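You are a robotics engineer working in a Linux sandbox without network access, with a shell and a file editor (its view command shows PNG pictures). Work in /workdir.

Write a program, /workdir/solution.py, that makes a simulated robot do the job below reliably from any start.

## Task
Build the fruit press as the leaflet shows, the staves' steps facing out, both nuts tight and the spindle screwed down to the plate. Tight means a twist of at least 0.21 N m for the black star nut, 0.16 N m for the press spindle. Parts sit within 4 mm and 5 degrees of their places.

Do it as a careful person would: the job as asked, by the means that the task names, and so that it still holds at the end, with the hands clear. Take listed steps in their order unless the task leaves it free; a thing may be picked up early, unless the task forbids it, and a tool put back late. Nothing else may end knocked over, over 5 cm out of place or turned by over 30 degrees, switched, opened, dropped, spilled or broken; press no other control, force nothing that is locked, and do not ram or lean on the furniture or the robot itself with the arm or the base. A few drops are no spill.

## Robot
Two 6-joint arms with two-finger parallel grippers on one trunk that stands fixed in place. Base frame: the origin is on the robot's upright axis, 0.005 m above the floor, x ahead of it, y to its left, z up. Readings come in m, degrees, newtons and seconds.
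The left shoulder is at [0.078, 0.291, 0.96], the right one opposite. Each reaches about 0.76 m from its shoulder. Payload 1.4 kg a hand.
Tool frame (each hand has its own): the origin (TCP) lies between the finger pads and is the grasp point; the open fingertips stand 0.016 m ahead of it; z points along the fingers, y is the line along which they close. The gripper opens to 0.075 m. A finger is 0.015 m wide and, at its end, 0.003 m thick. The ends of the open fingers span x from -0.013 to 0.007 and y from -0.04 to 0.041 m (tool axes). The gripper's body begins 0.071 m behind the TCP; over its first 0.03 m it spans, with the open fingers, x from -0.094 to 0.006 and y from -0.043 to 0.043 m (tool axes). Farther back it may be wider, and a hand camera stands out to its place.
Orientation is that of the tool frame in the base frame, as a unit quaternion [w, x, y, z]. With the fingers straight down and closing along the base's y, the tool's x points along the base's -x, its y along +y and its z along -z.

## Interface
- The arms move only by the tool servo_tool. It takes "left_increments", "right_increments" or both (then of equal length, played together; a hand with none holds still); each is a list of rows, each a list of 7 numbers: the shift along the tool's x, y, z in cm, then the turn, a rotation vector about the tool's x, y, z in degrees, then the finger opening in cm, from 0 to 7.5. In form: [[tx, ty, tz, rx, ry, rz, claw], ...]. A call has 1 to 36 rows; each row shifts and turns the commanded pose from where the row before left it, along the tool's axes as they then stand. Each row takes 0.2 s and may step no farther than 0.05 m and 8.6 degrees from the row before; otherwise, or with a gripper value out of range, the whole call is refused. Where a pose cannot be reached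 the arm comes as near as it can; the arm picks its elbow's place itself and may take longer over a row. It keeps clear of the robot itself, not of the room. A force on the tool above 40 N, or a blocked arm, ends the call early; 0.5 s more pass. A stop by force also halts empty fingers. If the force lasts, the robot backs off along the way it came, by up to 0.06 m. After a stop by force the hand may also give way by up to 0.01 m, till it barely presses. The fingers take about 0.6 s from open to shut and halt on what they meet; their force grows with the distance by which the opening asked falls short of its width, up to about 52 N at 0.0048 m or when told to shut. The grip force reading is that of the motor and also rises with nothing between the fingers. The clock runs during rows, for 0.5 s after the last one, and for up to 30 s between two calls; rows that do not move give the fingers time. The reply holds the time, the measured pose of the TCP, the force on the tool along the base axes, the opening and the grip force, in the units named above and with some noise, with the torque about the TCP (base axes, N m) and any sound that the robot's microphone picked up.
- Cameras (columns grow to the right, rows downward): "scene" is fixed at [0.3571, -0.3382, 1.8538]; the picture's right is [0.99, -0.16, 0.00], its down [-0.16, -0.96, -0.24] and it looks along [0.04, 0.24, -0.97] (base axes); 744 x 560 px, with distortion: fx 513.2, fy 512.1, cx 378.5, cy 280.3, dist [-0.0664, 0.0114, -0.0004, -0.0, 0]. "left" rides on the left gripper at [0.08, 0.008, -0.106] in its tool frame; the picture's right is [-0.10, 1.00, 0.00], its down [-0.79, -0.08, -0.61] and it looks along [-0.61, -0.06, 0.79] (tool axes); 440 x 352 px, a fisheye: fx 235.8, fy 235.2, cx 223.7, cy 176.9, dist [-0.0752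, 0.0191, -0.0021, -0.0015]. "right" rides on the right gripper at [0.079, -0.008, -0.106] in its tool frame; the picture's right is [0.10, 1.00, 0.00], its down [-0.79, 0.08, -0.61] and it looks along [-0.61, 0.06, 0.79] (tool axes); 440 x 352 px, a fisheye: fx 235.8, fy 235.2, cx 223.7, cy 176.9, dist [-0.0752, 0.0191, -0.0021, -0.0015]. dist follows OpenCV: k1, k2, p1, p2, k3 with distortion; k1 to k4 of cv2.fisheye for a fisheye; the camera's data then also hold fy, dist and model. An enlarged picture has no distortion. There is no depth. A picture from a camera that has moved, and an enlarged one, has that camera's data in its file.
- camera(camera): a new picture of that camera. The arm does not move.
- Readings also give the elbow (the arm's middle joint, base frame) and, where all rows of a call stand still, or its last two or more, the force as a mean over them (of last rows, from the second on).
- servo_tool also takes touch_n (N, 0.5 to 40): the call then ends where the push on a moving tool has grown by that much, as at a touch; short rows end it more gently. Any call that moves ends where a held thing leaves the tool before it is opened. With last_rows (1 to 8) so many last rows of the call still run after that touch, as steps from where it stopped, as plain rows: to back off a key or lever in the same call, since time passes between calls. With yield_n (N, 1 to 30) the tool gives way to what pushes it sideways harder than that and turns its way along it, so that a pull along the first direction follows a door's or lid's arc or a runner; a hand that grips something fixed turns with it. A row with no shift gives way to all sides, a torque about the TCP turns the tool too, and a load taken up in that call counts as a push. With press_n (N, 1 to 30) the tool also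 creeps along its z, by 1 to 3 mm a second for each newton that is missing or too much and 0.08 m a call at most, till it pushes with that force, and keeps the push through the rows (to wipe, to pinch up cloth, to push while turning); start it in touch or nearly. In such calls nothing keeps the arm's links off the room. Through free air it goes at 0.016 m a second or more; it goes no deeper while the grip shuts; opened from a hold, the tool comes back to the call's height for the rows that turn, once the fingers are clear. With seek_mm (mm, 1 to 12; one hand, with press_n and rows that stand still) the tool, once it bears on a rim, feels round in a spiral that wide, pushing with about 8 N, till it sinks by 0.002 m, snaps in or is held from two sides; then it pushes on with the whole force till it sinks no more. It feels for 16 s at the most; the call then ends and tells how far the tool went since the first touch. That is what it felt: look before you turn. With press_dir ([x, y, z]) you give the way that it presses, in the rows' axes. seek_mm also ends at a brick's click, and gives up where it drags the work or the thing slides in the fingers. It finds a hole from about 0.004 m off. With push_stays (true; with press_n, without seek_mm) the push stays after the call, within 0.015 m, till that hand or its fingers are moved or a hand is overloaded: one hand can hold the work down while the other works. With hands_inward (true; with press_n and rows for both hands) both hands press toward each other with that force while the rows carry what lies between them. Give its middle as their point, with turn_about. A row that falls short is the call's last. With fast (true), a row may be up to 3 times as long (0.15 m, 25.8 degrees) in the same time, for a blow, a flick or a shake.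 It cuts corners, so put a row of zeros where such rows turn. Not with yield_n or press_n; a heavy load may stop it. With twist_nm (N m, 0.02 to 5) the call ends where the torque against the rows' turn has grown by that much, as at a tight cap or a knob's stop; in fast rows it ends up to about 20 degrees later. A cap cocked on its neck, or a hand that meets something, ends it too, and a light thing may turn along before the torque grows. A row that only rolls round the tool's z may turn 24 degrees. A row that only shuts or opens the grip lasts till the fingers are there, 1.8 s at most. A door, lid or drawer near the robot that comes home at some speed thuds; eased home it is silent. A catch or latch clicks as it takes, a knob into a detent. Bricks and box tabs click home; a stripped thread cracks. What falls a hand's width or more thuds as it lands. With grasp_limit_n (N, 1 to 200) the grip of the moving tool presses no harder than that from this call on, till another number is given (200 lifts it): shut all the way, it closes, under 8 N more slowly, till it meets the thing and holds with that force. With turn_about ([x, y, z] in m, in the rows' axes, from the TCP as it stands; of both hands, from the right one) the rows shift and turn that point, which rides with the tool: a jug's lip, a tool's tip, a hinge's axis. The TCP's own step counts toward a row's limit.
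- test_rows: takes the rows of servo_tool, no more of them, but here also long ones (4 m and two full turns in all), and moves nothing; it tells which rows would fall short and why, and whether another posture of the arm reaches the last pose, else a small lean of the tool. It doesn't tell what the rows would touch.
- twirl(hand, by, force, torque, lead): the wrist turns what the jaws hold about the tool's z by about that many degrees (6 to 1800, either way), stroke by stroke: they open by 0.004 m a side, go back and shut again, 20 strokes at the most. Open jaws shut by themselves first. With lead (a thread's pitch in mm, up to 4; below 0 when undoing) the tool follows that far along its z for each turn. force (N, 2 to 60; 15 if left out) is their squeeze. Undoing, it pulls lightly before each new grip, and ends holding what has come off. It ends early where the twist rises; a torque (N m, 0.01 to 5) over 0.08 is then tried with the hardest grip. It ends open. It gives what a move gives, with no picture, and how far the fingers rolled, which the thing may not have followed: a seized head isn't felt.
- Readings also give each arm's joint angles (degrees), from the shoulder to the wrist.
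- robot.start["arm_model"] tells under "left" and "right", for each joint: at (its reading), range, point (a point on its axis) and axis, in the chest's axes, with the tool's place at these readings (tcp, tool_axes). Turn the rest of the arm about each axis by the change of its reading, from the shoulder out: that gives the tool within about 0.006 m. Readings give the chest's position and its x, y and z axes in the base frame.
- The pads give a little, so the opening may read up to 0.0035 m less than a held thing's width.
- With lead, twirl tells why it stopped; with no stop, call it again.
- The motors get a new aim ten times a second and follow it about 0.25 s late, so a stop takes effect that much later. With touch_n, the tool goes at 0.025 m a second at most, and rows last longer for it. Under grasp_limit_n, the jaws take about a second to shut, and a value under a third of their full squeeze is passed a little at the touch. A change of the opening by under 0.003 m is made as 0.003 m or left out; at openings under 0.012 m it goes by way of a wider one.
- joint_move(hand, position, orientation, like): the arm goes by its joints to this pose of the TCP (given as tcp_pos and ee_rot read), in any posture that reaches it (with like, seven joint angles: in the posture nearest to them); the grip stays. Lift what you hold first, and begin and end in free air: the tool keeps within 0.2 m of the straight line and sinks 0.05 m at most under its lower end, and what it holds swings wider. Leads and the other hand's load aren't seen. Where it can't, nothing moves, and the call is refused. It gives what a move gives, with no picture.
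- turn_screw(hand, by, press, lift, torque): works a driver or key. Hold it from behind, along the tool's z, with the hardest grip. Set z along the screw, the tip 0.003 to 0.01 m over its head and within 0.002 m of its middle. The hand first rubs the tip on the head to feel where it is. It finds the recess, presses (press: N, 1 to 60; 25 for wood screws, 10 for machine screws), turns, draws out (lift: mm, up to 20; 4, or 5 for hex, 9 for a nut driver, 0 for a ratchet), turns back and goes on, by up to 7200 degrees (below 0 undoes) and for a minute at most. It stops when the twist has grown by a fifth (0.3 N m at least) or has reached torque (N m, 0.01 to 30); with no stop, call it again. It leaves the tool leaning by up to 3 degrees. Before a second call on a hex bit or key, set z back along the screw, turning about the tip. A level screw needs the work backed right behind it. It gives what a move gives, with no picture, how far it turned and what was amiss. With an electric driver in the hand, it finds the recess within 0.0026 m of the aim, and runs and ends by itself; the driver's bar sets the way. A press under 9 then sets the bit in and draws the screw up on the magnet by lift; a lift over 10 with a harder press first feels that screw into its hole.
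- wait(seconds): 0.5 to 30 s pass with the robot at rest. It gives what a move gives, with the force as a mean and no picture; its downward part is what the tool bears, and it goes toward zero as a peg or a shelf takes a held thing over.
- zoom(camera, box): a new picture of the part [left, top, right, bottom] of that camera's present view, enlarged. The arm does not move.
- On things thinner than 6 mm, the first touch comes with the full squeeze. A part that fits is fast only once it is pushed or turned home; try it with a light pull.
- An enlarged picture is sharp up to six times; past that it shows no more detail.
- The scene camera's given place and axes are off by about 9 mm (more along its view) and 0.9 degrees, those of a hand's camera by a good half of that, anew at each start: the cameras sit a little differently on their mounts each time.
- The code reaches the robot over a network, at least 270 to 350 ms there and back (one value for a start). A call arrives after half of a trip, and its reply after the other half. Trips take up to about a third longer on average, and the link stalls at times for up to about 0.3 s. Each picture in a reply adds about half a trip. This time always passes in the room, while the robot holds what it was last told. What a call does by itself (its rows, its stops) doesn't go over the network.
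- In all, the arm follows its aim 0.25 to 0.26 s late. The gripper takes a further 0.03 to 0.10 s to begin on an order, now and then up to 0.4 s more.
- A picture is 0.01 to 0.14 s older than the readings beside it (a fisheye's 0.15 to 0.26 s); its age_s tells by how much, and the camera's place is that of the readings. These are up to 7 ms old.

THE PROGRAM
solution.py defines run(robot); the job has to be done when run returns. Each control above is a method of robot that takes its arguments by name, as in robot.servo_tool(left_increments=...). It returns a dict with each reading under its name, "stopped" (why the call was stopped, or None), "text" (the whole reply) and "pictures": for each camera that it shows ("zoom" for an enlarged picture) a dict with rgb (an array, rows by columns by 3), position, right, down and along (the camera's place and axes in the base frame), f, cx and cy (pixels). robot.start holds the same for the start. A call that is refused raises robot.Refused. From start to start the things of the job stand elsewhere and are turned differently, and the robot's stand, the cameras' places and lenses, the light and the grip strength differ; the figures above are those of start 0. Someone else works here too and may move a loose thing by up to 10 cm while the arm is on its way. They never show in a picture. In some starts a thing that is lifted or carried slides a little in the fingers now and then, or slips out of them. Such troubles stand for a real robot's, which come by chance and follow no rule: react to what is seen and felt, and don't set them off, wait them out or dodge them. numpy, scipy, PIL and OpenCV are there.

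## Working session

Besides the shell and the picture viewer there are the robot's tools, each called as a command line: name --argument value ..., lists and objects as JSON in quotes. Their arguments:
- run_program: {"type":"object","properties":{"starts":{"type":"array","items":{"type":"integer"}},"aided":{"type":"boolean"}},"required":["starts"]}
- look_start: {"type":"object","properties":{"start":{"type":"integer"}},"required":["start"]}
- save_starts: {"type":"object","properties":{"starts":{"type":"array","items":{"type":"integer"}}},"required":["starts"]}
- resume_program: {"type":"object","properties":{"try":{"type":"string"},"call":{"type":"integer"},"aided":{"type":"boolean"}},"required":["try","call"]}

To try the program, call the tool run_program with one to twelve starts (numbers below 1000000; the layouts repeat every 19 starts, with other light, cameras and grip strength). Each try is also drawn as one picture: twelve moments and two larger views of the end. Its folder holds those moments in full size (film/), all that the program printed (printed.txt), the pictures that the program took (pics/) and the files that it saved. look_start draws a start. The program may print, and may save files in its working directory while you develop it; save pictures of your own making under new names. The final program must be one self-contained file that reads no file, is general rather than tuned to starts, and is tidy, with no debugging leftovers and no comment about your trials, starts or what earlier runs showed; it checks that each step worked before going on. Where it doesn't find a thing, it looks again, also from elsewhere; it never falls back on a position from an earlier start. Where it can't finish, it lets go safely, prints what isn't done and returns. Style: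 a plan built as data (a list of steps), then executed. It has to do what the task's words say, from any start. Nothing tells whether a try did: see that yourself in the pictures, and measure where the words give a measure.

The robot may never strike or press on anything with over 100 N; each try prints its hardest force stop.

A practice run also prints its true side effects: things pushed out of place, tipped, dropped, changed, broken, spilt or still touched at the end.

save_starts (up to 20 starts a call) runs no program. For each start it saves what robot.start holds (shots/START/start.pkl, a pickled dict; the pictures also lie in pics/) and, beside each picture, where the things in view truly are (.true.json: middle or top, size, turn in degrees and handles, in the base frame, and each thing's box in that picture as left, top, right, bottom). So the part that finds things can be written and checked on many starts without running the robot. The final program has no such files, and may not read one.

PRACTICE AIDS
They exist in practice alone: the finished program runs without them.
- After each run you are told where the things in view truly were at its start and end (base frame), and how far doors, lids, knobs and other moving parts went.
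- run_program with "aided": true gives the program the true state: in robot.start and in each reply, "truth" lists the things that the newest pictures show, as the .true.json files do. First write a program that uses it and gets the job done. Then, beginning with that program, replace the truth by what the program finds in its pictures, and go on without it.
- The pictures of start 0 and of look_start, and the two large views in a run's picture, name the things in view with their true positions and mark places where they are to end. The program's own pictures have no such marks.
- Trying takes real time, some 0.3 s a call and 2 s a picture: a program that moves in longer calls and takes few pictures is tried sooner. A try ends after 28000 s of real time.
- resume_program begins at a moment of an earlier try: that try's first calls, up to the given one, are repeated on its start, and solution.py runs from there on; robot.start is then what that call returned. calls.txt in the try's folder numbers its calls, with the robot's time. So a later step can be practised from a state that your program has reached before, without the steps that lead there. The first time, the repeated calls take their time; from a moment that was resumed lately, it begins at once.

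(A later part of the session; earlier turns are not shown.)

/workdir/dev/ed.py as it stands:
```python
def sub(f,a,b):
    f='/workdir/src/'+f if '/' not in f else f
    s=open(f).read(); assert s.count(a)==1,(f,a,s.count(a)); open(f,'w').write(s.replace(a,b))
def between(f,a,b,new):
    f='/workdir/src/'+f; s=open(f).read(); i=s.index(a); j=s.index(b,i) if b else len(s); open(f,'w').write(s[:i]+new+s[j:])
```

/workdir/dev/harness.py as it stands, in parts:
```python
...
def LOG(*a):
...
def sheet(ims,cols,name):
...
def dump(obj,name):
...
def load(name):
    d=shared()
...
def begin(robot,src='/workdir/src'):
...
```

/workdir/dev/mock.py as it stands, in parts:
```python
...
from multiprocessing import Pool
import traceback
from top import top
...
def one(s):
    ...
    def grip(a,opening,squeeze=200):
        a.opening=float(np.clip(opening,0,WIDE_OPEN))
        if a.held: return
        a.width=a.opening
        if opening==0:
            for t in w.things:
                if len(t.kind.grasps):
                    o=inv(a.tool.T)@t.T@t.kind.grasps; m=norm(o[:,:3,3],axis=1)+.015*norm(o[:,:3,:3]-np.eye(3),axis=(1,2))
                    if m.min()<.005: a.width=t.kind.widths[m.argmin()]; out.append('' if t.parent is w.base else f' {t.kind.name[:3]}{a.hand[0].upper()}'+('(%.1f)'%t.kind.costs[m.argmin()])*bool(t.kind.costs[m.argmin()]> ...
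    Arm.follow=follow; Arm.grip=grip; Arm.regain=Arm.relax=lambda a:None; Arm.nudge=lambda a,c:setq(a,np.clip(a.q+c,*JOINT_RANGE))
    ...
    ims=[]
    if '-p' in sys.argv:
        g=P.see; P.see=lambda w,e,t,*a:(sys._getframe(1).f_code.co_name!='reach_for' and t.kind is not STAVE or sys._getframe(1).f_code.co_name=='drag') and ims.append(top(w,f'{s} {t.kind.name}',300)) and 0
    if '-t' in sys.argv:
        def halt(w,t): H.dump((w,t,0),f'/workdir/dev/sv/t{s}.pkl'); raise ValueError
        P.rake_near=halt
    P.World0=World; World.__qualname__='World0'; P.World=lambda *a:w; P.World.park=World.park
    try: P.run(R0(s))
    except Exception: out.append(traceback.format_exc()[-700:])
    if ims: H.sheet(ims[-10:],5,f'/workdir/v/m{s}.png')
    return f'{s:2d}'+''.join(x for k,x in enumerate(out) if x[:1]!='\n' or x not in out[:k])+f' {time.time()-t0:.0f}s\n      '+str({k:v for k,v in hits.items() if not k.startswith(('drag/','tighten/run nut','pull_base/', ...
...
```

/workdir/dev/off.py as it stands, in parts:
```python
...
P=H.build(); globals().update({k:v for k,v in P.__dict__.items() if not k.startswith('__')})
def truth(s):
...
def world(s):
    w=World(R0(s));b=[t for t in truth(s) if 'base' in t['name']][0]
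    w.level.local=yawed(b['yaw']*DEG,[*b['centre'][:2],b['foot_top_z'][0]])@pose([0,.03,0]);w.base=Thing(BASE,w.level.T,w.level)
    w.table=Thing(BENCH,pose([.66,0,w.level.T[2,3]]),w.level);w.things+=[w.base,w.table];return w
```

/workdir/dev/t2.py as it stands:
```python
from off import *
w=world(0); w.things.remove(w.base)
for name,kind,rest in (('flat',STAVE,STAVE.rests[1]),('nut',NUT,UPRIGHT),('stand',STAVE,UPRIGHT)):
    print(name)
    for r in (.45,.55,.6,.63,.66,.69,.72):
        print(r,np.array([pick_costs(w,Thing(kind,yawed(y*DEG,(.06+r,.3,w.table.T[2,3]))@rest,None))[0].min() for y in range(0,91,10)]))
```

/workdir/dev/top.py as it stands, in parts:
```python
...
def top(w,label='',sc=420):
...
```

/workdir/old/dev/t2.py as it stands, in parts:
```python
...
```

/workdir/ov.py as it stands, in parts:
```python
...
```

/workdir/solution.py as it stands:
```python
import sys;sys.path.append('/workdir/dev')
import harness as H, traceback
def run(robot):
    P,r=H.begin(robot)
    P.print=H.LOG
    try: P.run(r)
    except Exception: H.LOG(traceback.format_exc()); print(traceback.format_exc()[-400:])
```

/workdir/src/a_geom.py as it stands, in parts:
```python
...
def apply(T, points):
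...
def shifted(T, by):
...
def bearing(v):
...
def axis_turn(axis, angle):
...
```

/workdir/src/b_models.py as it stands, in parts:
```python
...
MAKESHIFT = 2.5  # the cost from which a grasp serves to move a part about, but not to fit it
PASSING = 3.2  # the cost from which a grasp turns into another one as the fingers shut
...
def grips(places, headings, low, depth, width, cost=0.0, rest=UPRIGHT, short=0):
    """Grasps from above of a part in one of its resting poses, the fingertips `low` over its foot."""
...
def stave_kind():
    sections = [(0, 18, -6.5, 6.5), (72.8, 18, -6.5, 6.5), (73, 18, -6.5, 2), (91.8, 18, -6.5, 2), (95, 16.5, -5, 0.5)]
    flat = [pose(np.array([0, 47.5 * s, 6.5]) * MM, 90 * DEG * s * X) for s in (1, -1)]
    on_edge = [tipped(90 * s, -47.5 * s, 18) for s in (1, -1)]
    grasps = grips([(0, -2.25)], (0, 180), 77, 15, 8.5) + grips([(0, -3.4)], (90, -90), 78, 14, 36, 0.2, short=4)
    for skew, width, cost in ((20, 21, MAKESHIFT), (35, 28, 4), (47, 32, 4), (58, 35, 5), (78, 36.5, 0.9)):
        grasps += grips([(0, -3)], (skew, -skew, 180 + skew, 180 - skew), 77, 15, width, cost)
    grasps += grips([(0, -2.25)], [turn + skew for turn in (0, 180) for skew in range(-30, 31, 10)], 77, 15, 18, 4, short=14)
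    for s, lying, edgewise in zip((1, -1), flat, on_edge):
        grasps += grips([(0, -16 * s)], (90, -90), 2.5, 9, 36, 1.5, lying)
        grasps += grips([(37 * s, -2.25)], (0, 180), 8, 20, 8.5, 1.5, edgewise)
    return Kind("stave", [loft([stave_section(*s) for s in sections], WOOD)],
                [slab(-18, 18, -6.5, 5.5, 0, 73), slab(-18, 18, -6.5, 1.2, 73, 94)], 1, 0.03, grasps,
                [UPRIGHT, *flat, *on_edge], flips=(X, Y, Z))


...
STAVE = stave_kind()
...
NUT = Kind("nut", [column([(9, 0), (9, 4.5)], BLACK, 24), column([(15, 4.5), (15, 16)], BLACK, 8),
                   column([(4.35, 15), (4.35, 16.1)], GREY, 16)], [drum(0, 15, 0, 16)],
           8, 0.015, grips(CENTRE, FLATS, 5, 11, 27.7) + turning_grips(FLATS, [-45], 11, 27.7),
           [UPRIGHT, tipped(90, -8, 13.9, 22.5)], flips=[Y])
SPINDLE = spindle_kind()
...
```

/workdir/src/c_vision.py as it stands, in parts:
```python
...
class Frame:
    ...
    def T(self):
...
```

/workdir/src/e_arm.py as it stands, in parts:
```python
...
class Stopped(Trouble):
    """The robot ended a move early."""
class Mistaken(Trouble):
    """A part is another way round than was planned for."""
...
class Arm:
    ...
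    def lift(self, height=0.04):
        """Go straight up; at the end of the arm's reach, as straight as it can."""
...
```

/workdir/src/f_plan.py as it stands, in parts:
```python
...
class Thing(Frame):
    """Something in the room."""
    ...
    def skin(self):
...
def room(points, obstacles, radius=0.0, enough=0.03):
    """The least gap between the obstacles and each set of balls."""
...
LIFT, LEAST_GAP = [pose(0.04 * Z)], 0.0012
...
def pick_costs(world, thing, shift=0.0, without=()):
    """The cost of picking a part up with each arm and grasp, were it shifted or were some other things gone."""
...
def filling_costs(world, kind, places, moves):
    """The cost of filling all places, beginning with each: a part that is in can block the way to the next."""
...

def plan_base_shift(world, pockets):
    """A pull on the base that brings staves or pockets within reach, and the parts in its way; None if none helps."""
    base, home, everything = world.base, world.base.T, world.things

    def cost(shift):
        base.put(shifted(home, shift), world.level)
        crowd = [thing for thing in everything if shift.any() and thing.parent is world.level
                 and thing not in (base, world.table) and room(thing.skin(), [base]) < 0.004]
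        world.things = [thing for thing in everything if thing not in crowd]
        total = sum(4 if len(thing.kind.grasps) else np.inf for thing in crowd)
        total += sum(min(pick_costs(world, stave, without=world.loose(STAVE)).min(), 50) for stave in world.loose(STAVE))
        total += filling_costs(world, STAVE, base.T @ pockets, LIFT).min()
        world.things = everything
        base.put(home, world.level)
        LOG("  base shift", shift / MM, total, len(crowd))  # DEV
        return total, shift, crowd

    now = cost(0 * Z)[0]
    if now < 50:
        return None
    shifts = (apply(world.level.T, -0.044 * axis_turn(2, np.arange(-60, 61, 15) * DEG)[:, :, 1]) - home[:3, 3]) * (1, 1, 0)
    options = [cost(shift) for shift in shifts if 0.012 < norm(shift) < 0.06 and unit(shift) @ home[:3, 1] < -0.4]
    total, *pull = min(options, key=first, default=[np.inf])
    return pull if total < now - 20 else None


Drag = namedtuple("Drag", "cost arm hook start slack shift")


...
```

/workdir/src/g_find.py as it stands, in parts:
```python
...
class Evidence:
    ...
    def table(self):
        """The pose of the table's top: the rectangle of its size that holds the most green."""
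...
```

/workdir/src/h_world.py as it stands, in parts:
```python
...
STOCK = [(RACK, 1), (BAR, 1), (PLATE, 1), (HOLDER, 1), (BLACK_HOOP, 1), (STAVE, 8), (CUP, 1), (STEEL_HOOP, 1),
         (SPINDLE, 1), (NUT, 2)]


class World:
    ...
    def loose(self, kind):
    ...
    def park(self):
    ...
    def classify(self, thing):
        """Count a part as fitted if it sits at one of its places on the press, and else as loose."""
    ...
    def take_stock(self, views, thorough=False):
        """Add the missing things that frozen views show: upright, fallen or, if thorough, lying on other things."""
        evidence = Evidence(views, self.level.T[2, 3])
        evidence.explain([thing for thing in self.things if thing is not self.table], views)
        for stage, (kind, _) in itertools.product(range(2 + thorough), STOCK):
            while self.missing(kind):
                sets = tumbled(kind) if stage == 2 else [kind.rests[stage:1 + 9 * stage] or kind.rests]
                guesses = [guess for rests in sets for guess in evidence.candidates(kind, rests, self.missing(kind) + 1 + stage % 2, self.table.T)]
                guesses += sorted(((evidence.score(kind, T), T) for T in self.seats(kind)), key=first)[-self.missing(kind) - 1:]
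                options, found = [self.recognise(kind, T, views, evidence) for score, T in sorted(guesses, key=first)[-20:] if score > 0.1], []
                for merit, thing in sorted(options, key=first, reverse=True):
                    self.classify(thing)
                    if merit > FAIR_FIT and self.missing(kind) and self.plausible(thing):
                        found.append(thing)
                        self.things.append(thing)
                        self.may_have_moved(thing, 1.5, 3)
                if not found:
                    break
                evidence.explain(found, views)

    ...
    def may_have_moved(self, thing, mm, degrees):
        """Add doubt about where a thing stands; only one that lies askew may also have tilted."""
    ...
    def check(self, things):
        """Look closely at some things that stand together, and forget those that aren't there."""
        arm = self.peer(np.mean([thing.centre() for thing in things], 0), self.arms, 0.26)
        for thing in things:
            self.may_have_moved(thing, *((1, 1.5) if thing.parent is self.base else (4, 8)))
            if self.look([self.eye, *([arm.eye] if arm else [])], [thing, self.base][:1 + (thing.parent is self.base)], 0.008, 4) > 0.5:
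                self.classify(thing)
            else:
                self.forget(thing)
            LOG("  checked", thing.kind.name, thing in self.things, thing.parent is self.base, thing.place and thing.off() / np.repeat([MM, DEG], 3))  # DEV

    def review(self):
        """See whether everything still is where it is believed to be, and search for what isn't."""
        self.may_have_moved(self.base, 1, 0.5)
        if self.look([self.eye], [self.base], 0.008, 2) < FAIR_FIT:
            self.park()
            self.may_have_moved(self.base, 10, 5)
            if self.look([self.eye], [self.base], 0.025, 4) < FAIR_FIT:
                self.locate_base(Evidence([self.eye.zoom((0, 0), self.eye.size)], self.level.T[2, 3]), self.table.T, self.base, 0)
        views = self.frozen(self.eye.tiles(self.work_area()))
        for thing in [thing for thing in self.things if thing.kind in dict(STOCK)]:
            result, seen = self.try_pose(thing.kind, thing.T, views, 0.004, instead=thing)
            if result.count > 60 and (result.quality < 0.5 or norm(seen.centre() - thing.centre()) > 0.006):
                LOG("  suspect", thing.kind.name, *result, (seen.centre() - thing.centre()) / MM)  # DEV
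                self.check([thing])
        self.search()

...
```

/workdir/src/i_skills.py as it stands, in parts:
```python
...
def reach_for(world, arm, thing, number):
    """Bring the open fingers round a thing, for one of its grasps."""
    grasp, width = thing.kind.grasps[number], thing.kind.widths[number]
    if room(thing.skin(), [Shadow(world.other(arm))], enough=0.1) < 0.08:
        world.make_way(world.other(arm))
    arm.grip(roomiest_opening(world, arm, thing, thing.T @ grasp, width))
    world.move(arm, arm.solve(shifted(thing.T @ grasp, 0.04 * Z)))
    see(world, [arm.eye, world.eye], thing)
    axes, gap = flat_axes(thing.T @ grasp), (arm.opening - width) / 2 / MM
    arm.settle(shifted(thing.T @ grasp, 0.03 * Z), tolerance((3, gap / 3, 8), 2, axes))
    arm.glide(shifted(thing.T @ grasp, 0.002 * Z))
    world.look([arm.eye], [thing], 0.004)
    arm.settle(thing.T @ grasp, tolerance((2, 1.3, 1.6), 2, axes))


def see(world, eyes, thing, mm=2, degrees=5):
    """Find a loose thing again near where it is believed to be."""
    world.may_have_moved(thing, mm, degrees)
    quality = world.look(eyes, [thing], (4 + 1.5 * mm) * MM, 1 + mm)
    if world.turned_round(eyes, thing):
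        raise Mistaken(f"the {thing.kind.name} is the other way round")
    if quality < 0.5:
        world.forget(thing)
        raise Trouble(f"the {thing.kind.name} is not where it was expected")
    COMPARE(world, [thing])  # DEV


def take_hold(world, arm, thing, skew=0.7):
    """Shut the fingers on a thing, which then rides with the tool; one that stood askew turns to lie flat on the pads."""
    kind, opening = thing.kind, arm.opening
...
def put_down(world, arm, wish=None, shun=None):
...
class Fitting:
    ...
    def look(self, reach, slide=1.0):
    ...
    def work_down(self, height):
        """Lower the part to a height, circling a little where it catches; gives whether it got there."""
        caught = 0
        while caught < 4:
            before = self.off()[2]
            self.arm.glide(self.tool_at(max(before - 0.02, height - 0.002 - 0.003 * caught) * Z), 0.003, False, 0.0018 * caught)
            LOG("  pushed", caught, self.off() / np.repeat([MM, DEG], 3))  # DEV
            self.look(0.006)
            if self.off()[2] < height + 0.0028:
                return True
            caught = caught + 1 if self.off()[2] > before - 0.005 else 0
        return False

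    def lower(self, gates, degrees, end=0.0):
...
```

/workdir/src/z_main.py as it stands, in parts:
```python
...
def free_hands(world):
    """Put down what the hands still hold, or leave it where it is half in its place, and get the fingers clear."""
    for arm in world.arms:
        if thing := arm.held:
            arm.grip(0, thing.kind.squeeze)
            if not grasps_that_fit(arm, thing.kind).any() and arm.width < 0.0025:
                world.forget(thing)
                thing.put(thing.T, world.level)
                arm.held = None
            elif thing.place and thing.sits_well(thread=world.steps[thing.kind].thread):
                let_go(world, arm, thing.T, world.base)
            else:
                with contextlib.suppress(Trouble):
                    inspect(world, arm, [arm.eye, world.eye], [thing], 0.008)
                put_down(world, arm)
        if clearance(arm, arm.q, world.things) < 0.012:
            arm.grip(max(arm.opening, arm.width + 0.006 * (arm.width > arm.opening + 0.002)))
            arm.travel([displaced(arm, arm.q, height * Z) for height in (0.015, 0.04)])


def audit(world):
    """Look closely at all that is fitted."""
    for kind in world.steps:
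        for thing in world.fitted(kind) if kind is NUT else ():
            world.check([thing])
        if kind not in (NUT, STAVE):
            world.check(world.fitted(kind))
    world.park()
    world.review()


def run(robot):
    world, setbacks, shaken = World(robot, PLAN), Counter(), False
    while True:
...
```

```bash
cd /workdir/dev && sed -i 's/World(R0(s))/World(R0(s),PLAN)/' off.py && python t2.py; (timeout 3000 python mock.py 1 14 16 17 2 4 5 6 9 10 11 12 13 18 0 3 15 > /tmp/mock.log 2>&1 &) ; sleep 420; cut -c1-260 /tmp/mock.log | grep -v "^      {"
```

```text
flat
0.45 [1.5 1.5 1.5 1.5 1.5 1.5 1.5 1.5 1.5 1.5]
0.55 [ inf  inf 1.55 1.5  1.5  1.5  1.5  1.5  1.5  1.5 ]
0.6 [ inf  inf  inf  inf 1.52 1.5  1.5  1.5  1.5  1.5 ]
0.63 [ inf  inf  inf  inf  inf 2.06 1.5  1.5  1.5  1.5 ]
0.66 [ inf  inf  inf  inf  inf  inf  inf 2.85 2.   1.83]
0.69 [inf inf inf inf inf inf inf inf inf inf]
0.72 [inf inf inf inf inf inf inf inf inf inf]
nut
0.45 [0. 0. 0. 0. 0. 0. 0. 0. 0. 0.]
0.55 [0. 0. 0. 0. 0. 0. 0. 0. 0. 0.]
0.6 [0. 0. 0. 0. 0. 0. 0. 0. 0. 0.]
0.63 [0. 0. 0. 0. 0. 0. 0. 0. 0. 0.]
0.66 [0.13 0.   0.   0.   0.01 0.01 0.   0.   0.   0.13]
0.69 [inf inf inf inf inf inf inf inf inf inf]
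0.72 [inf inf inf inf inf inf inf inf inf inf]
stand
0.45 [0. 0. 0. 0. 0. 0. 0. 0. 0. 0.]
0.55 [0.  0.  0.  0.  0.  0.  0.  0.2 0.2 0.2]
0.6 [0.  0.  0.  0.  0.  0.  0.2 0.2 0.2 0.2]
0.63 [0.   0.   0.   0.   0.   0.12 0.2  0.2  0.2  0.2 ]
0.66 [0.  0.  0.  0.  0.  0.2 0.2 0.2 0.2 0.2]
0.69 [0.   0.   0.   0.   0.29 0.37 0.2  0.2  0.2  0.2 ]
0.72 [0.   0.   0.03 1.33 2.56 1.76 0.92 0.21 0.2  0.2 ]
 1 cupR staR staR staR staL staL staR(0.9) staL(0.9) staL staR staL staL blaL blaR steR steR plaR croL(2.4) nutR nutL nutL spiR(3.5)
    !the fingers did not close properly on the spindle['fetch:161', 'take:151', 'pick_up:74', 'take_hold:66'] spiR(3.5) spiR(3.5) spiR(3.5) spiR(3.5) spiR(3.5) spiR(3.5) spiR(3.5) spiR(3.5) Not done: the spindle in its thread; the spindle tight on th 57s
14 cupR staR staL staL staR staL staL staR staL staL staL blaL blaL steR steR plaR croR(2.4) nutR nutL spiR The press is built. 42s
16 cupR staR staR staL staR staL staR(0.9) staL staL staL staR blaL blaL steR plaR croR(2.4) nutR nutR spiR The press is built. 48s
17 cupR staL staR staR staL staR staR staL staR staL(2.5) staR blaL blaR steR plaL croR(2.4) nutR nutR spiR The press is built. 40s
 2 cupR staL staL staR staL staL staL staL staR staL staL blaL steR steR plaL croL(2.4) nutL nutR spiR The press is built. 44s
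 4 cupR staL staR staR staR staR staL staR staL staL staR blaL steR steR plaR croR(2.4) nutR nutL spiR The press is built. 46s
 5 cupR <pull_base> basL staL staR staL staL staL staL staL(0.9)
    !no hand can bring the stave to its place['insert:281', 'fetch:161', 'take:148', 'free_part:101'] Not done: stave 8 in its pocket, step outward; the black hoo 214s
 6 cupR staR staR staR staR staR staL staR staL staR staR staR <drag> blaR blaR steR plaR croR(3.1) croR nutR nutR spiR The press is built. 46s
 9 cupR staR staL staL staR staL staL staL staR staL blaL blaR steR plaL croL(2.4) nutR nutL spiR The press is built. 43s
10 cupL staR staR staR staR staR staR staL staR staL staR blaL blaR steR plaR croR(2.4) nutR nutL spiR The press is built. 39s
11 cupR staR staR staR staL staR staL staL staR(0.9) staL(0.9) staR blaL blaL steR steR plaR croR(2.4) nutL nutR spiR(2.5) spiR The press is built. 43s
```

```bash
cd /workdir; grep -n "_FIT *=\|_FIT,.*=" src/*.py | head -3; grep -h -B1 "  checked" runs/031*/log.txt | awk '/ fit /{q=$5; sub(/\(/,"",q); sub(/,/,"",q)} /checked/{a[$4]=a[$4] " " q} END{for(k in a) print k,a[k]}'; cut -c1-260 /tmp/mock.log | grep -v "^      {" | tail -n +14; grep -h "suspect" runs/031*/log.txt | grep -v "black hoop" | cut -c1-80; ls runs/031_start0/o | tail -1; python ov.py 031_start0 1846 1799
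```

```text
src/c_vision.py:305:GOOD_FIT, FAIR_FIT, POOR_FIT = 0.62, 0.56, 0.42
crossbar  0.76 0.79 0.75 0.78
spindle  0.78 0.75 0.67 0.74 0.71
nut  0.84 0.77 0.7 0.75 0.77 0.69 0.67 0.76
plate  0.64 0.69 0.63 0.73
steel  0.75 0.78 0.76 0.73
cup  0.76 0.76 0.78 0.71
rack  0.67
black  0.52 0.55 0.52 0.56 0.56 0.55 0.57 0.62 0.57 0.55 0.51
[1089 1831]   suspect spindle holder 0.249 152.8 [ 3.75 -0.42  0.  ]
[690 1215]   suspect rack 0.302 182.45 [0.05 0.46 0.  ]
1846_280.jpg
```

View /workdir/v/a.png

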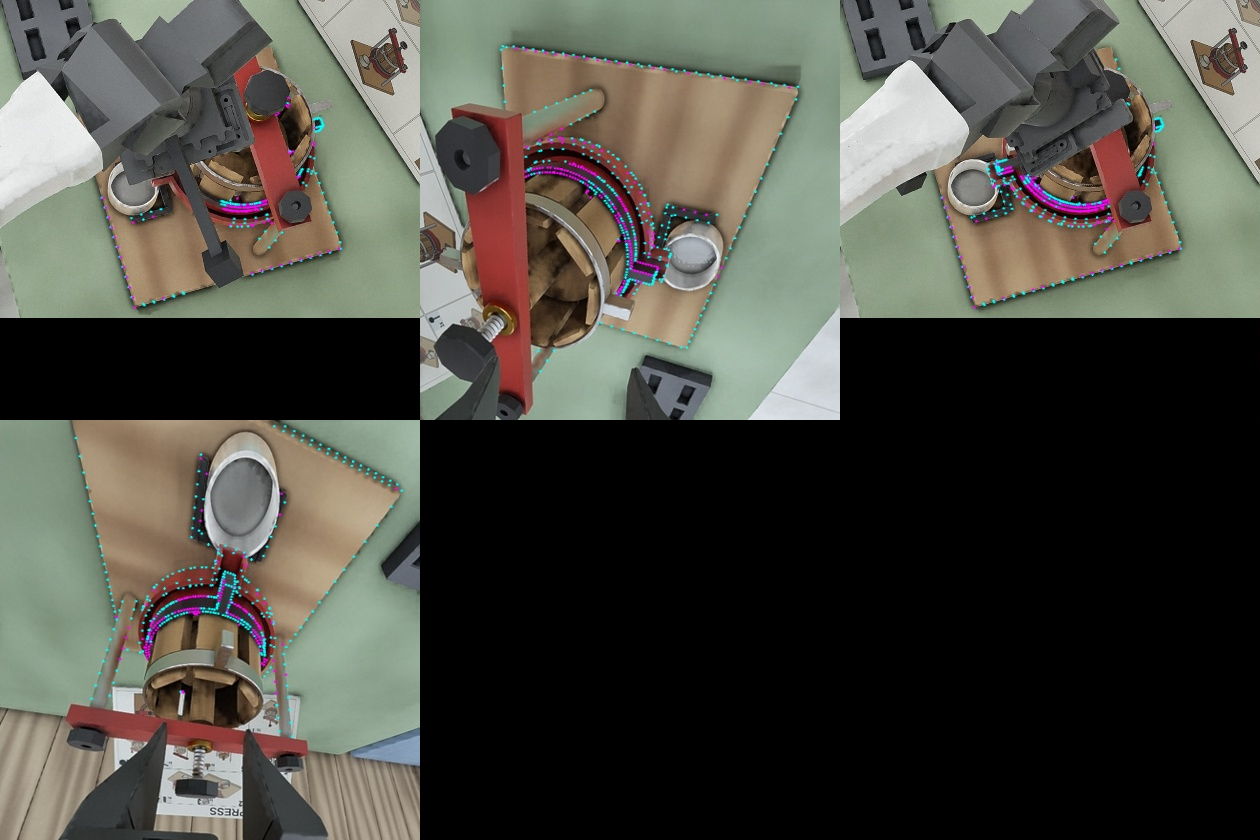

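```bash
cd /workdir/dev && python - <<'E'
from ed import *
between('h_world.py','''        for thing in things:
            self.may_have_moved(thing, *((1''','''                self.classify(thing)
            else''','''        for thing in things:
            fitted = thing.parent is self.base
            self.may_have_moved(thing, *((1, 1.5) if fitted else (4, 8)))
            if self.look([self.eye, *([arm.eye] if arm else [])], [thing, self.base][:1 + fitted], 0.008, 4) > SEEN_FIT[fitted]:
''')
sub('h_world.py','result.quality < 0.5 or','result.quality < SEEN_FIT[thing.parent is self.base] or')
sub('h_world.py','''(SPINDLE, 1), (NUT, 2)]
''','''(SPINDLE, 1), (NUT, 2)]
SEEN_FIT = (0.5, 0.38)  # the least agreement of a thing that is there: on the table, and in the shade of the press
''')
sub('i_skills.py','''    """Find a loose thing again near where it is believed to be."""
''','''    """Find a loose thing again near where it is believed to be; gives whether it is the way round that was believed."""
''')
sub('i_skills.py','''        raise Mistaken(f"the {thing.kind.name} is the other way round")
    if quality < 0.5:''','''        return False
    if quality < SEEN_FIT[0]:''')
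sub('i_skills.py','''    COMPARE(world, [thing])  # DEV


def take_hold''','''    COMPARE(world, [thing])  # DEV
    return True


def take_hold''')
sub('i_skills.py','''    see(world, [arm.eye, world.eye], thing)
    axes, gap''','''    if not see(world, [arm.eye, world.eye], thing):
        raise Mistaken(f"the {thing.kind.name} is the other way round")
    axes, gap''')
sub('z_main.py','''    world.park()
    world.review()


def run''','''    world.park()
    world.review()
    world.park()


def run''')
sub('b_models.py','''        grasps += grips([(37 * s''','''        grasps += grips([(0, -36 * s), (0, 10 * s), (0, 34 * s)], (90, -90), 2.5, 9, 36, MAKESHIFT, lying)
        for skew in (-40, -20, 20, 40):
            grasps += grips([(0, -20 * s), (0, 20 * s)], (skew + 90, skew - 90), 2.5, 9, 36 + abs(skew) / 1.7, 3 + abs(skew) / 20, lying)
        grasps += grips([(37 * s''')
sub('/workdir/dev/mock.py','a.width=t.kind.widths[m.argmin()];','a.width=t.kind.widths[(m+(t.kind.costs>=PASSING)+.01*(t.kind is STAVE and t.T[2,2]>.9 and t.kind.costs[m.argmin()]>=PASSING)*(t.kind.widths>.03)).argmin()];')
E
cut -c1-260 /tmp/mock.log | grep -v "^      {" | tail -n +14; pgrep -f mock.py | wc -l; grep -n "def support" -A4 ../src/c_vision.py; grep -h "ways round" ../runs/031*/log.txt | sed 's/.*round //' | awk -F'[][, ]+' '{m=-99; for(i=3;i<NF;i++) if($i>m)m=$i; r=m/($2>10?$2:10); if(r>0.9) print $0}' | tr '\n' ' '; grep -h "ways round" ../runs/031*/log.txt | wc -l
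```

```text
12 cupL staL staR staR staR staL staR(0.9) staL staR staR(2.5) staR plaL plaL(2.5) <drag> <drag> blaR blaR steR plaR croL croR nutR nutR spiR(2.5) spiR The press is built. 135s
4
308:def support(result):
309-    """A measure by which to compare shapes with different numbers of edges."""
310-    return result.count * (result.quality - POOR_FIT)
311-
312-
[61, 59] [103, 78, 76, 97] [67, 50, 51, 63] [75, 73] [71, 68] [74, 68] [47, 49] [73, 69] [49, 54, 52, 55] [80, 99, 80, 84] [79, 80, 62, 83] 261
```

```bash
cd /workdir/dev && pkill -f mock.py; python - <<'E'
from ed import *
sub('/workdir/dev/mock.py','''        def halt(w,t): H.dump((w,t,0),f'/workdir/dev/sv/t{s}.pkl'); raise ValueError
        P.rake_near=halt
''','''        def halt(w,t=None,*a): H.dump((w,t,0),f'/workdir/dev/sv/t{s}.pkl'); raise ValueError
        P.__dict__[os.environ.get('HALT','free_hands')]=halt
''')
sub('/workdir/dev/mock.py','import traceback','import traceback,os')
sub('/workdir/dev/mock.py',"    except Exception:","    except ValueError as e: out.append(traceback.format_exc()[-700:] if e.args else ' HALT')\n    except Exception:")
E
HALT=free_part timeout 500 python mock.py -v -t 5 > /tmp/m5.log & HALT=free_part timeout 500 python mock.py -v -t 13 > /tmp/m13.log; wait; for s in 5 13; do grep "base shift\|plan\|HALT" /tmp/m$s.log | sed 's/np.int64//g' | cut -c1-120; done; python - <<'E'
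from off import *
from top import top
P.World0=World
H.sheet([top(H.load(f'sv/{k}{s}.pkl')[0],s,330) for s in (5,13) for k in 'wt'],4,'/workdir/v/a.png')
E
```

```text
  plan cup 0.03 [(0), (5)] right 87 lean 42 2
  base shift [0. 0. 0.] 151.24709243462001 0
  base shift [-21.12  38.6    0.  ] 54.66033566743974 0
  base shift [-30.39  31.82   0.  ] 54.01222233851796 0
  base shift [-37.59  22.87   0.  ] 57.609514700217446 1
  base shift [-42.23  12.36   0.  ] 57.56991559417202 1
  base shift [-43.99   1.01   0.  ] 57.96491667024335 1
  base shift [-42.75 -10.41   0.  ] 13.076185057964809 1
  base shift [-38.6  -21.12   0.  ] 13.144199977345405 1
  base shift [-31.82 -30.39   0.  ] 12.500661067433146 0
  base shift [-22.87 -37.59   0.  ] 105.87212330771843 0
  plan stave 0.01 [(2), (10)] left 14 lean 60 3
  base shift [0. 0. 0.] 57.07919388172312 0
  base shift [-12.93  30.79   0.  ] 57.97300907079652 1
  base shift [-11.7   19.37   0.  ] 58.649217580262736 1
  plan stave 0.29 [(3), (12)] right 33 lean 60 3
  base shift [0. 0. 0.] 58.10829163498688 0
  base shift [-12.93  30.79   0.  ] 59.181155052702984 1
  base shift [-11.7   19.37   0.  ] 59.68351710718562 1
  plan stave 0.06 [(4), (10)] left 33 lean 60 3
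  base shift [0. 0. 0.] 59.00115371838709 0
  base shift [-12.93  30.79   0.  ] 60.07044757406714 1
  base shift [-11.7   19.37   0.  ] 60.57099697620392 1
  plan stave 3.66 [(1), (9)] left 54 lean 72 5
  base shift [0. 0. 0.] 54.97929258036105 0
  base shift [-12.93  30.79   0.  ] 57.92616945334121 1
  base shift [-11.7   19.37   0.  ] 57.94162696391417 1
  plan stave 2.84 [(1), (6)] left 69 lean 48 4
  base shift [0. 0. 0.] 55.26121830883927 0
  base shift [-12.93  30.79   0.  ] 57.038931458667456 1
  base shift [-11.7   19.37   0.  ] 57.05415759836719 1
  plan stave 7.28 [(1), (3)] left 54 lean 72 4
  plan stave 7.28 [(1), (1048)] left 54 lean 72 4
  base shift [0. 0. 0.] 51.24694034966811 0
  base shift [-12.93  30.79   0.  ] 55.246940349668115 1
  base shift [-11.7   19.37   0.  ] 55.24694034966812 1
  plan stave 4.13 [(0), (3)] left 413 lean 60 3
  base shift [0. 0. 0.] 50.0 0
  base shift [-12.93  30.79   0.  ] 54.0 1
  base shift [-11.7   19.37   0.  ] 54.0 1
 5 cupR <pull_base> basL staL staR staL staL staL staL staL(0.9) HALT 38s
  plan cup 0.75 [(0), (8)] left 408 lean 30 15
  base shift [0. 0. 0.] 103.91690561898699 0
  base shift [-32.06  30.14   0.  ] 57.83838409838455 1
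  base shift [-38.77  20.81   0.  ] 57.71445049356643 1
  base shift [-42.83  10.07   0.  ] 53.71463009313646 0
  base shift [-43.98  -1.36   0.  ] 53.722431956916736 0
  base shift [-42.13 -12.69   0.  ] 53.88161942513788 0
  base shift [-37.41 -23.17   0.  ] 54.78826083394252 0
  base shift [-30.14 -32.06   0.  ] 55.63914115382412 0
  base shift [-20.81 -38.77   0.  ] 57.43055554118836 0
  base shift [-10.07 -42.83   0.  ] 104.11986915479885 0
  plan stave 0.06 [(0), (10)] left 12 lean 48 2
  base shift [0. 0. 0.] 53.77406857570629 0
  plan stave 0.28 [(4), (12)] left 35 lean 72 5
  base shift [0. 0. 0.] 55.25370018730391 0
  plan stave 0.01 [(2), (10)] left 32 lean 54 3
  base shift [0. 0. 0.] 56.03084442561788 0
  plan stave 0.5 [(0), (8)] left 33 lean 60 6
  base shift [0. 0. 0.] 57.02295023235644 0
  plan stave 1.7 [(0), (6)] left 72 lean 66 7
  base shift [0. 0. 0.] 55.88028231276257 0
  plan stave 2.15 [(0), (5)] left 53 lean 66 5
  base shift [0. 0. 0.] 52.62933332691475 0
  plan stave 5.92 [(0), (473), (953)] left 11 lean 42 6
  plan stave 2.92 [(0), (2)] left 53 lean 66 3
  base shift [0. 0. 0.] 50.00665555867613 0
13 cupL <pull_base> staL basL staL staL staL staL staL staL staL staL HALT 28s
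```

View /workdir/v/a.png

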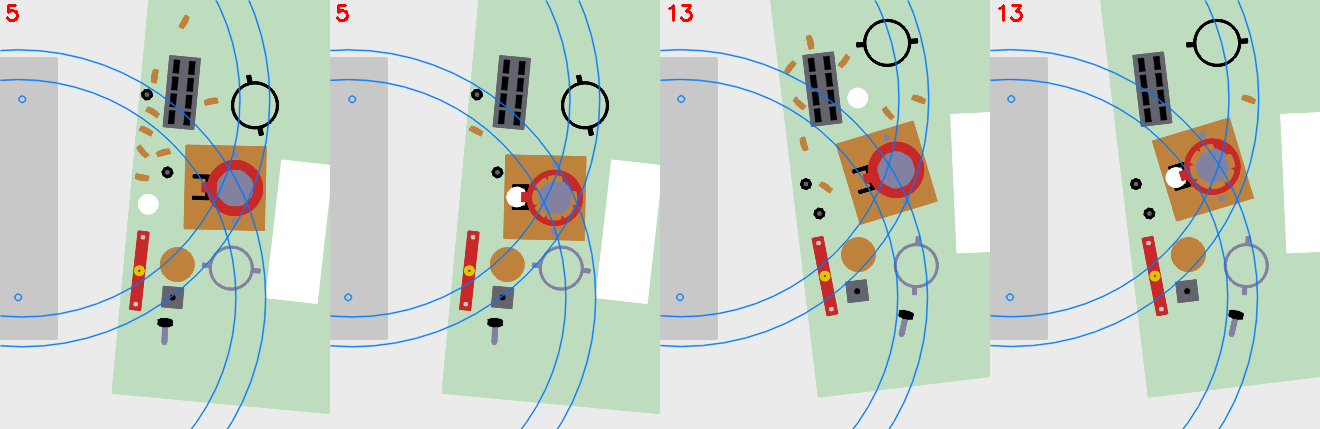

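```bash
cd /workdir/dev && python - <<'E'
from ed import *
between('f_plan.py','def plan_base_shift','Drag = namedtuple','''def plan_base_shift(world, pockets):
    """A pull on the base that brings staves or pockets well within reach, and the parts in its way; None if none helps."""
    base, home, everything = world.base, world.base.T, world.things

    def cost(shift):
        swept = [Thing(BASE, shifted(home, part * shift), None) for part in (0.5, 1.1) if shift.any()]
        crowd = [thing for thing in everything if thing.parent is world.level
                 and thing not in (base, world.table) and room(thing.skin(), swept) < min(room(thing.skin(), [base]), 0.005) - 0.001]
        if any(not len(thing.kind.grasps) for thing in crowd) or apply(inv(world.table.T), base.skin() + shift)[:, 0].min() < -0.39:
            return np.inf, shift, crowd
        base.put(shifted(home, 0.85 * shift), world.level)
        world.things = [thing for thing in everything if thing not in crowd]
        total = 4 * len(crowd) + 100 * norm(shift) + filling_costs(world, STAVE, base.T @ pockets, LIFT).min()
        total += sum(min(pick_costs(world, stave, without=world.loose(STAVE)).min(), 50) for stave in world.loose(STAVE))
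        world.things = everything
        base.put(home, world.level)
        LOG("  base shift", shift / MM, total, len(crowd))  # DEV
        return total, shift, crowd

    now = cost(0 * Z)[0]
    if now < 50:
        return None
    ways = -axis_turn(2, bearing(home[:3, 0]) + np.arange(-60, 61, 20) * DEG)[:, :, 1]
    total, *pull = min((cost(length * way) for length in (0.042, 0.07, 0.1) for way in ways), key=first)
    return pull if total < now - 20 else None


''')
sub('z_main.py','                put_down(world, arm)\n','                put_down(world, arm, shun=world.last_seen or None)\n')
E
cat > runner.py <<'E'
import sys;sys.path.append('/workdir/dev')
import harness as H, traceback, os, re, json, collections
def run(robot):
    P,r=H.begin(robot); P.print=H.LOG
    cfg=json.load(open('/workdir/dev/cfg.json')); n=H.which(robot); H.LOG('start',n,os.getcwd())
    if n not in cfg['full'] and cfg['short']: P.PLAN=[s for s in P.PLAN if not s.torque]
    count=collections.Counter(); lift=P.Arm.lift
    def lift2(a,*h):
        lift(a,*h)
        if a.held and sys._getframe(1).f_code.co_name=='pick_up':
            k=a.held.kind.name; count[k]+=1
            if f'{k}{count[k]}' in cfg['drop'].get(str(n),''):
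                H.LOG('INJECTED DROP',k); lift(a,.03); a.grip(a.width+.012); a.robot.wait(seconds=.5); a.grip(0); raise P.Stopped('injected')
    P.Arm.lift=lift2
    try: P.run(r)
    except Exception: H.LOG(traceback.format_exc()); print(traceback.format_exc()[-400:])
E
cat >> harness.py <<'E'
def which(robot):
    """layout number, by the base's true place"""
    import json
    b=[t for t in robot.start.get('truth',[]) if 'press base' in t['name']]
    if not b: return -1
    def d(n): return min([np.linalg.norm(np.subtract(t['centre'],b[0]['centre'])[:2])+abs(t['yaw']-b[0]['yaw'])/300 for t in json.load(open(f'/workdir/shots/{n}/pics/000_scene.true.json'))['things'] if 'press base' in t['name']],default=9)
    return min(range(76),key=d)%19
E
python - <<'E'
from off import *
for s in (5,24,43,13,32,7,26):
    print(s,[(t['centre'],t['yaw']) for t in truth(s) if 'press base' in t['name']])
E
timeout 560 python mock.py -t 5 13 1 8 18| cut -c1-300
```

```text
5 [([0.68, 0.033, 0.834], -91.0)]
24 [([0.625, -0.012, 0.836], -91.0)]
43 [([0.625, -0.012, 0.835], -91.0)]
13 [([0.689, 0.076, 0.85], -73.0)]
32 [([0.689, 0.076, 0.853], -73.0)]
7 [([0.565, -0.151, 0.848], -128.0)]
26 [([0.557, -0.081, 0.834], -128.0)]
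 5 cupR <pull_base> staL staL nutL basL staL staL staL staL staL staR staL staL staL <drag> blaL blaL steR steR plaL croL(2.4) nutL nutR spiR The press is built. 91s
      {'put_down/take rack': -5, 'work_down/start_thread crossbar': -3, 'start_thread/run crossbar': -6}
13 cupL <pull_base> nutL nutL staL basL staR staL staL staL staL staL staL staR staL blaL plaR <drag> steR steR plaR croR croL nutL nutL nutL spiR(3.5) spiR The press is built. 101s
      {'work_down/start_thread crossbar': -3, 'start_thread/run crossbar': -6}
 1 cupR staR staR staR staL staL staR(0.9) staL(0.9) staL staR staL staL blaL blaR steR steR plaR croL(2.4) nutR nutL nutL spiR(3.5) spiR The press is built. 59s
      {'work_down/start_thread crossbar': -3, 'start_thread/run crossbar': -6}
 8 cupR staL staL staR staL staR staL staR staL(5.0) staR plaL <drag> staL staR plaL <drag> blaL blaR steR plaR croL(1.0) nutL nutR spiR The press is built. 252s
      {'put_down/take rack': -5, 'work_down/start_thread crossbar': -3, 'start_thread/run crossbar': -6}
18 cupR <pull_base> nutR staL basR staL staR staL staR staL staR staL staR staL(4.0) staR blaL blaL steR steR plaR croR(2.4) nutR nutR spiR(2.5) spiR The press is built. 83s
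      {'<lambda>/insert_stave base': -4, 'work_down/start_thread crossbar': -3, 'start_thread/run crossbar': -6}
```

```bash
cd /workdir/dev && python - <<'E'
from off import *
for l in range(19):
    print(l,*[('%.2f,%.2f,%d'%(*t['centre'][:2],t['yaw'])) for s in range(l,76,19) for t in truth(s) if 'press base' in t['name']],sep=' | ')
E
cat > cfg.json <<'E'
{"short":true,"full":[],"drop":{"2":"cup1 stave2 ","4":"stave3 plate1 nut1 ","10":"stave4 crossbar1 spindle1 ","11":"stave5 nut2 "}}
E
sed -i "s/if f'{k}{count\[k\]}' in/if f'{k}{count[k]} ' in/" runner.py; cp runner.py ../solution.py
```

```text
0 | 0.56,-0.04,-84 | 0.66,-0.03,-84 | 0.60,0.02,-84 | 0.71,-0.07,-84
1 | 0.65,-0.10,-85 | 0.55,-0.05,-85 | 0.55,-0.05,-85 | 0.55,-0.05,-85
2 | 0.55,-0.05,-89 | 0.65,-0.04,-89 | 0.55,-0.05,-89 | 0.55,-0.05,-89
3 | 0.59,-0.20,-98 | 0.59,-0.20,-98 | 0.59,-0.20,-98 | 0.59,-0.20,-98
4 | 0.56,-0.09,-95 | 0.61,-0.15,-95 | 0.56,-0.09,-95 | 0.56,-0.09,-95
5 | 0.68,0.03,-91 | 0.62,-0.01,-91 | 0.62,-0.01,-91 | 0.62,-0.01,-91
6 | 0.48,-0.34,-130 | 0.62,-0.40,-85 | 0.67,-0.35,-85 | 0.48,-0.41,-130
7 | 0.56,-0.15,-128 | 0.56,-0.08,-128 | 0.56,-0.15,-128 | 0.59,0.05,-83
8 | 0.56,-0.17,-51 | 0.56,-0.17,-51 | 0.56,-0.17,-51 | 0.56,-0.17,-51
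9 | 0.58,-0.07,-93 | 0.58,-0.07,-93 | 0.58,-0.07,-93 | 0.63,-0.12,-93
10 | 0.60,-0.11,-83 | 0.60,-0.11,-83 | 0.60,-0.11,-83 | 0.60,-0.11,-83
11 | 0.60,-0.15,-96 | 0.60,-0.15,-96 | 0.66,-0.11,-96 | 0.60,-0.15,-96
12 | 0.53,-0.19,-127 | 0.48,-0.41,-127 | 0.48,-0.48,-127 | 0.57,0.09,-82
13 | 0.69,0.08,-73 | 0.69,0.08,-73 | 0.69,0.08,-73 | 0.69,0.08,-73
14 | 0.62,-0.07,-89 | 0.62,-0.07,-89 | 0.62,-0.07,-89 | 0.62,-0.07,-89
15 | 0.52,-0.11,-124 | 0.52,-0.11,-124 | 0.68,-0.09,-79 | 0.52,-0.11,-124
16 | 0.61,-0.14,-100 | 0.57,-0.08,-100 | 0.66,-0.19,-100 | 0.57,-0.08,-100
17 | 0.56,-0.13,-101 | 0.56,-0.13,-101 | 0.56,-0.13,-101 | 0.56,-0.13,-101
18 | 0.59,-0.10,-94 | 0.64,-0.16,-94 | 0.59,-0.10,-94 | 0.59,-0.10,-94
```

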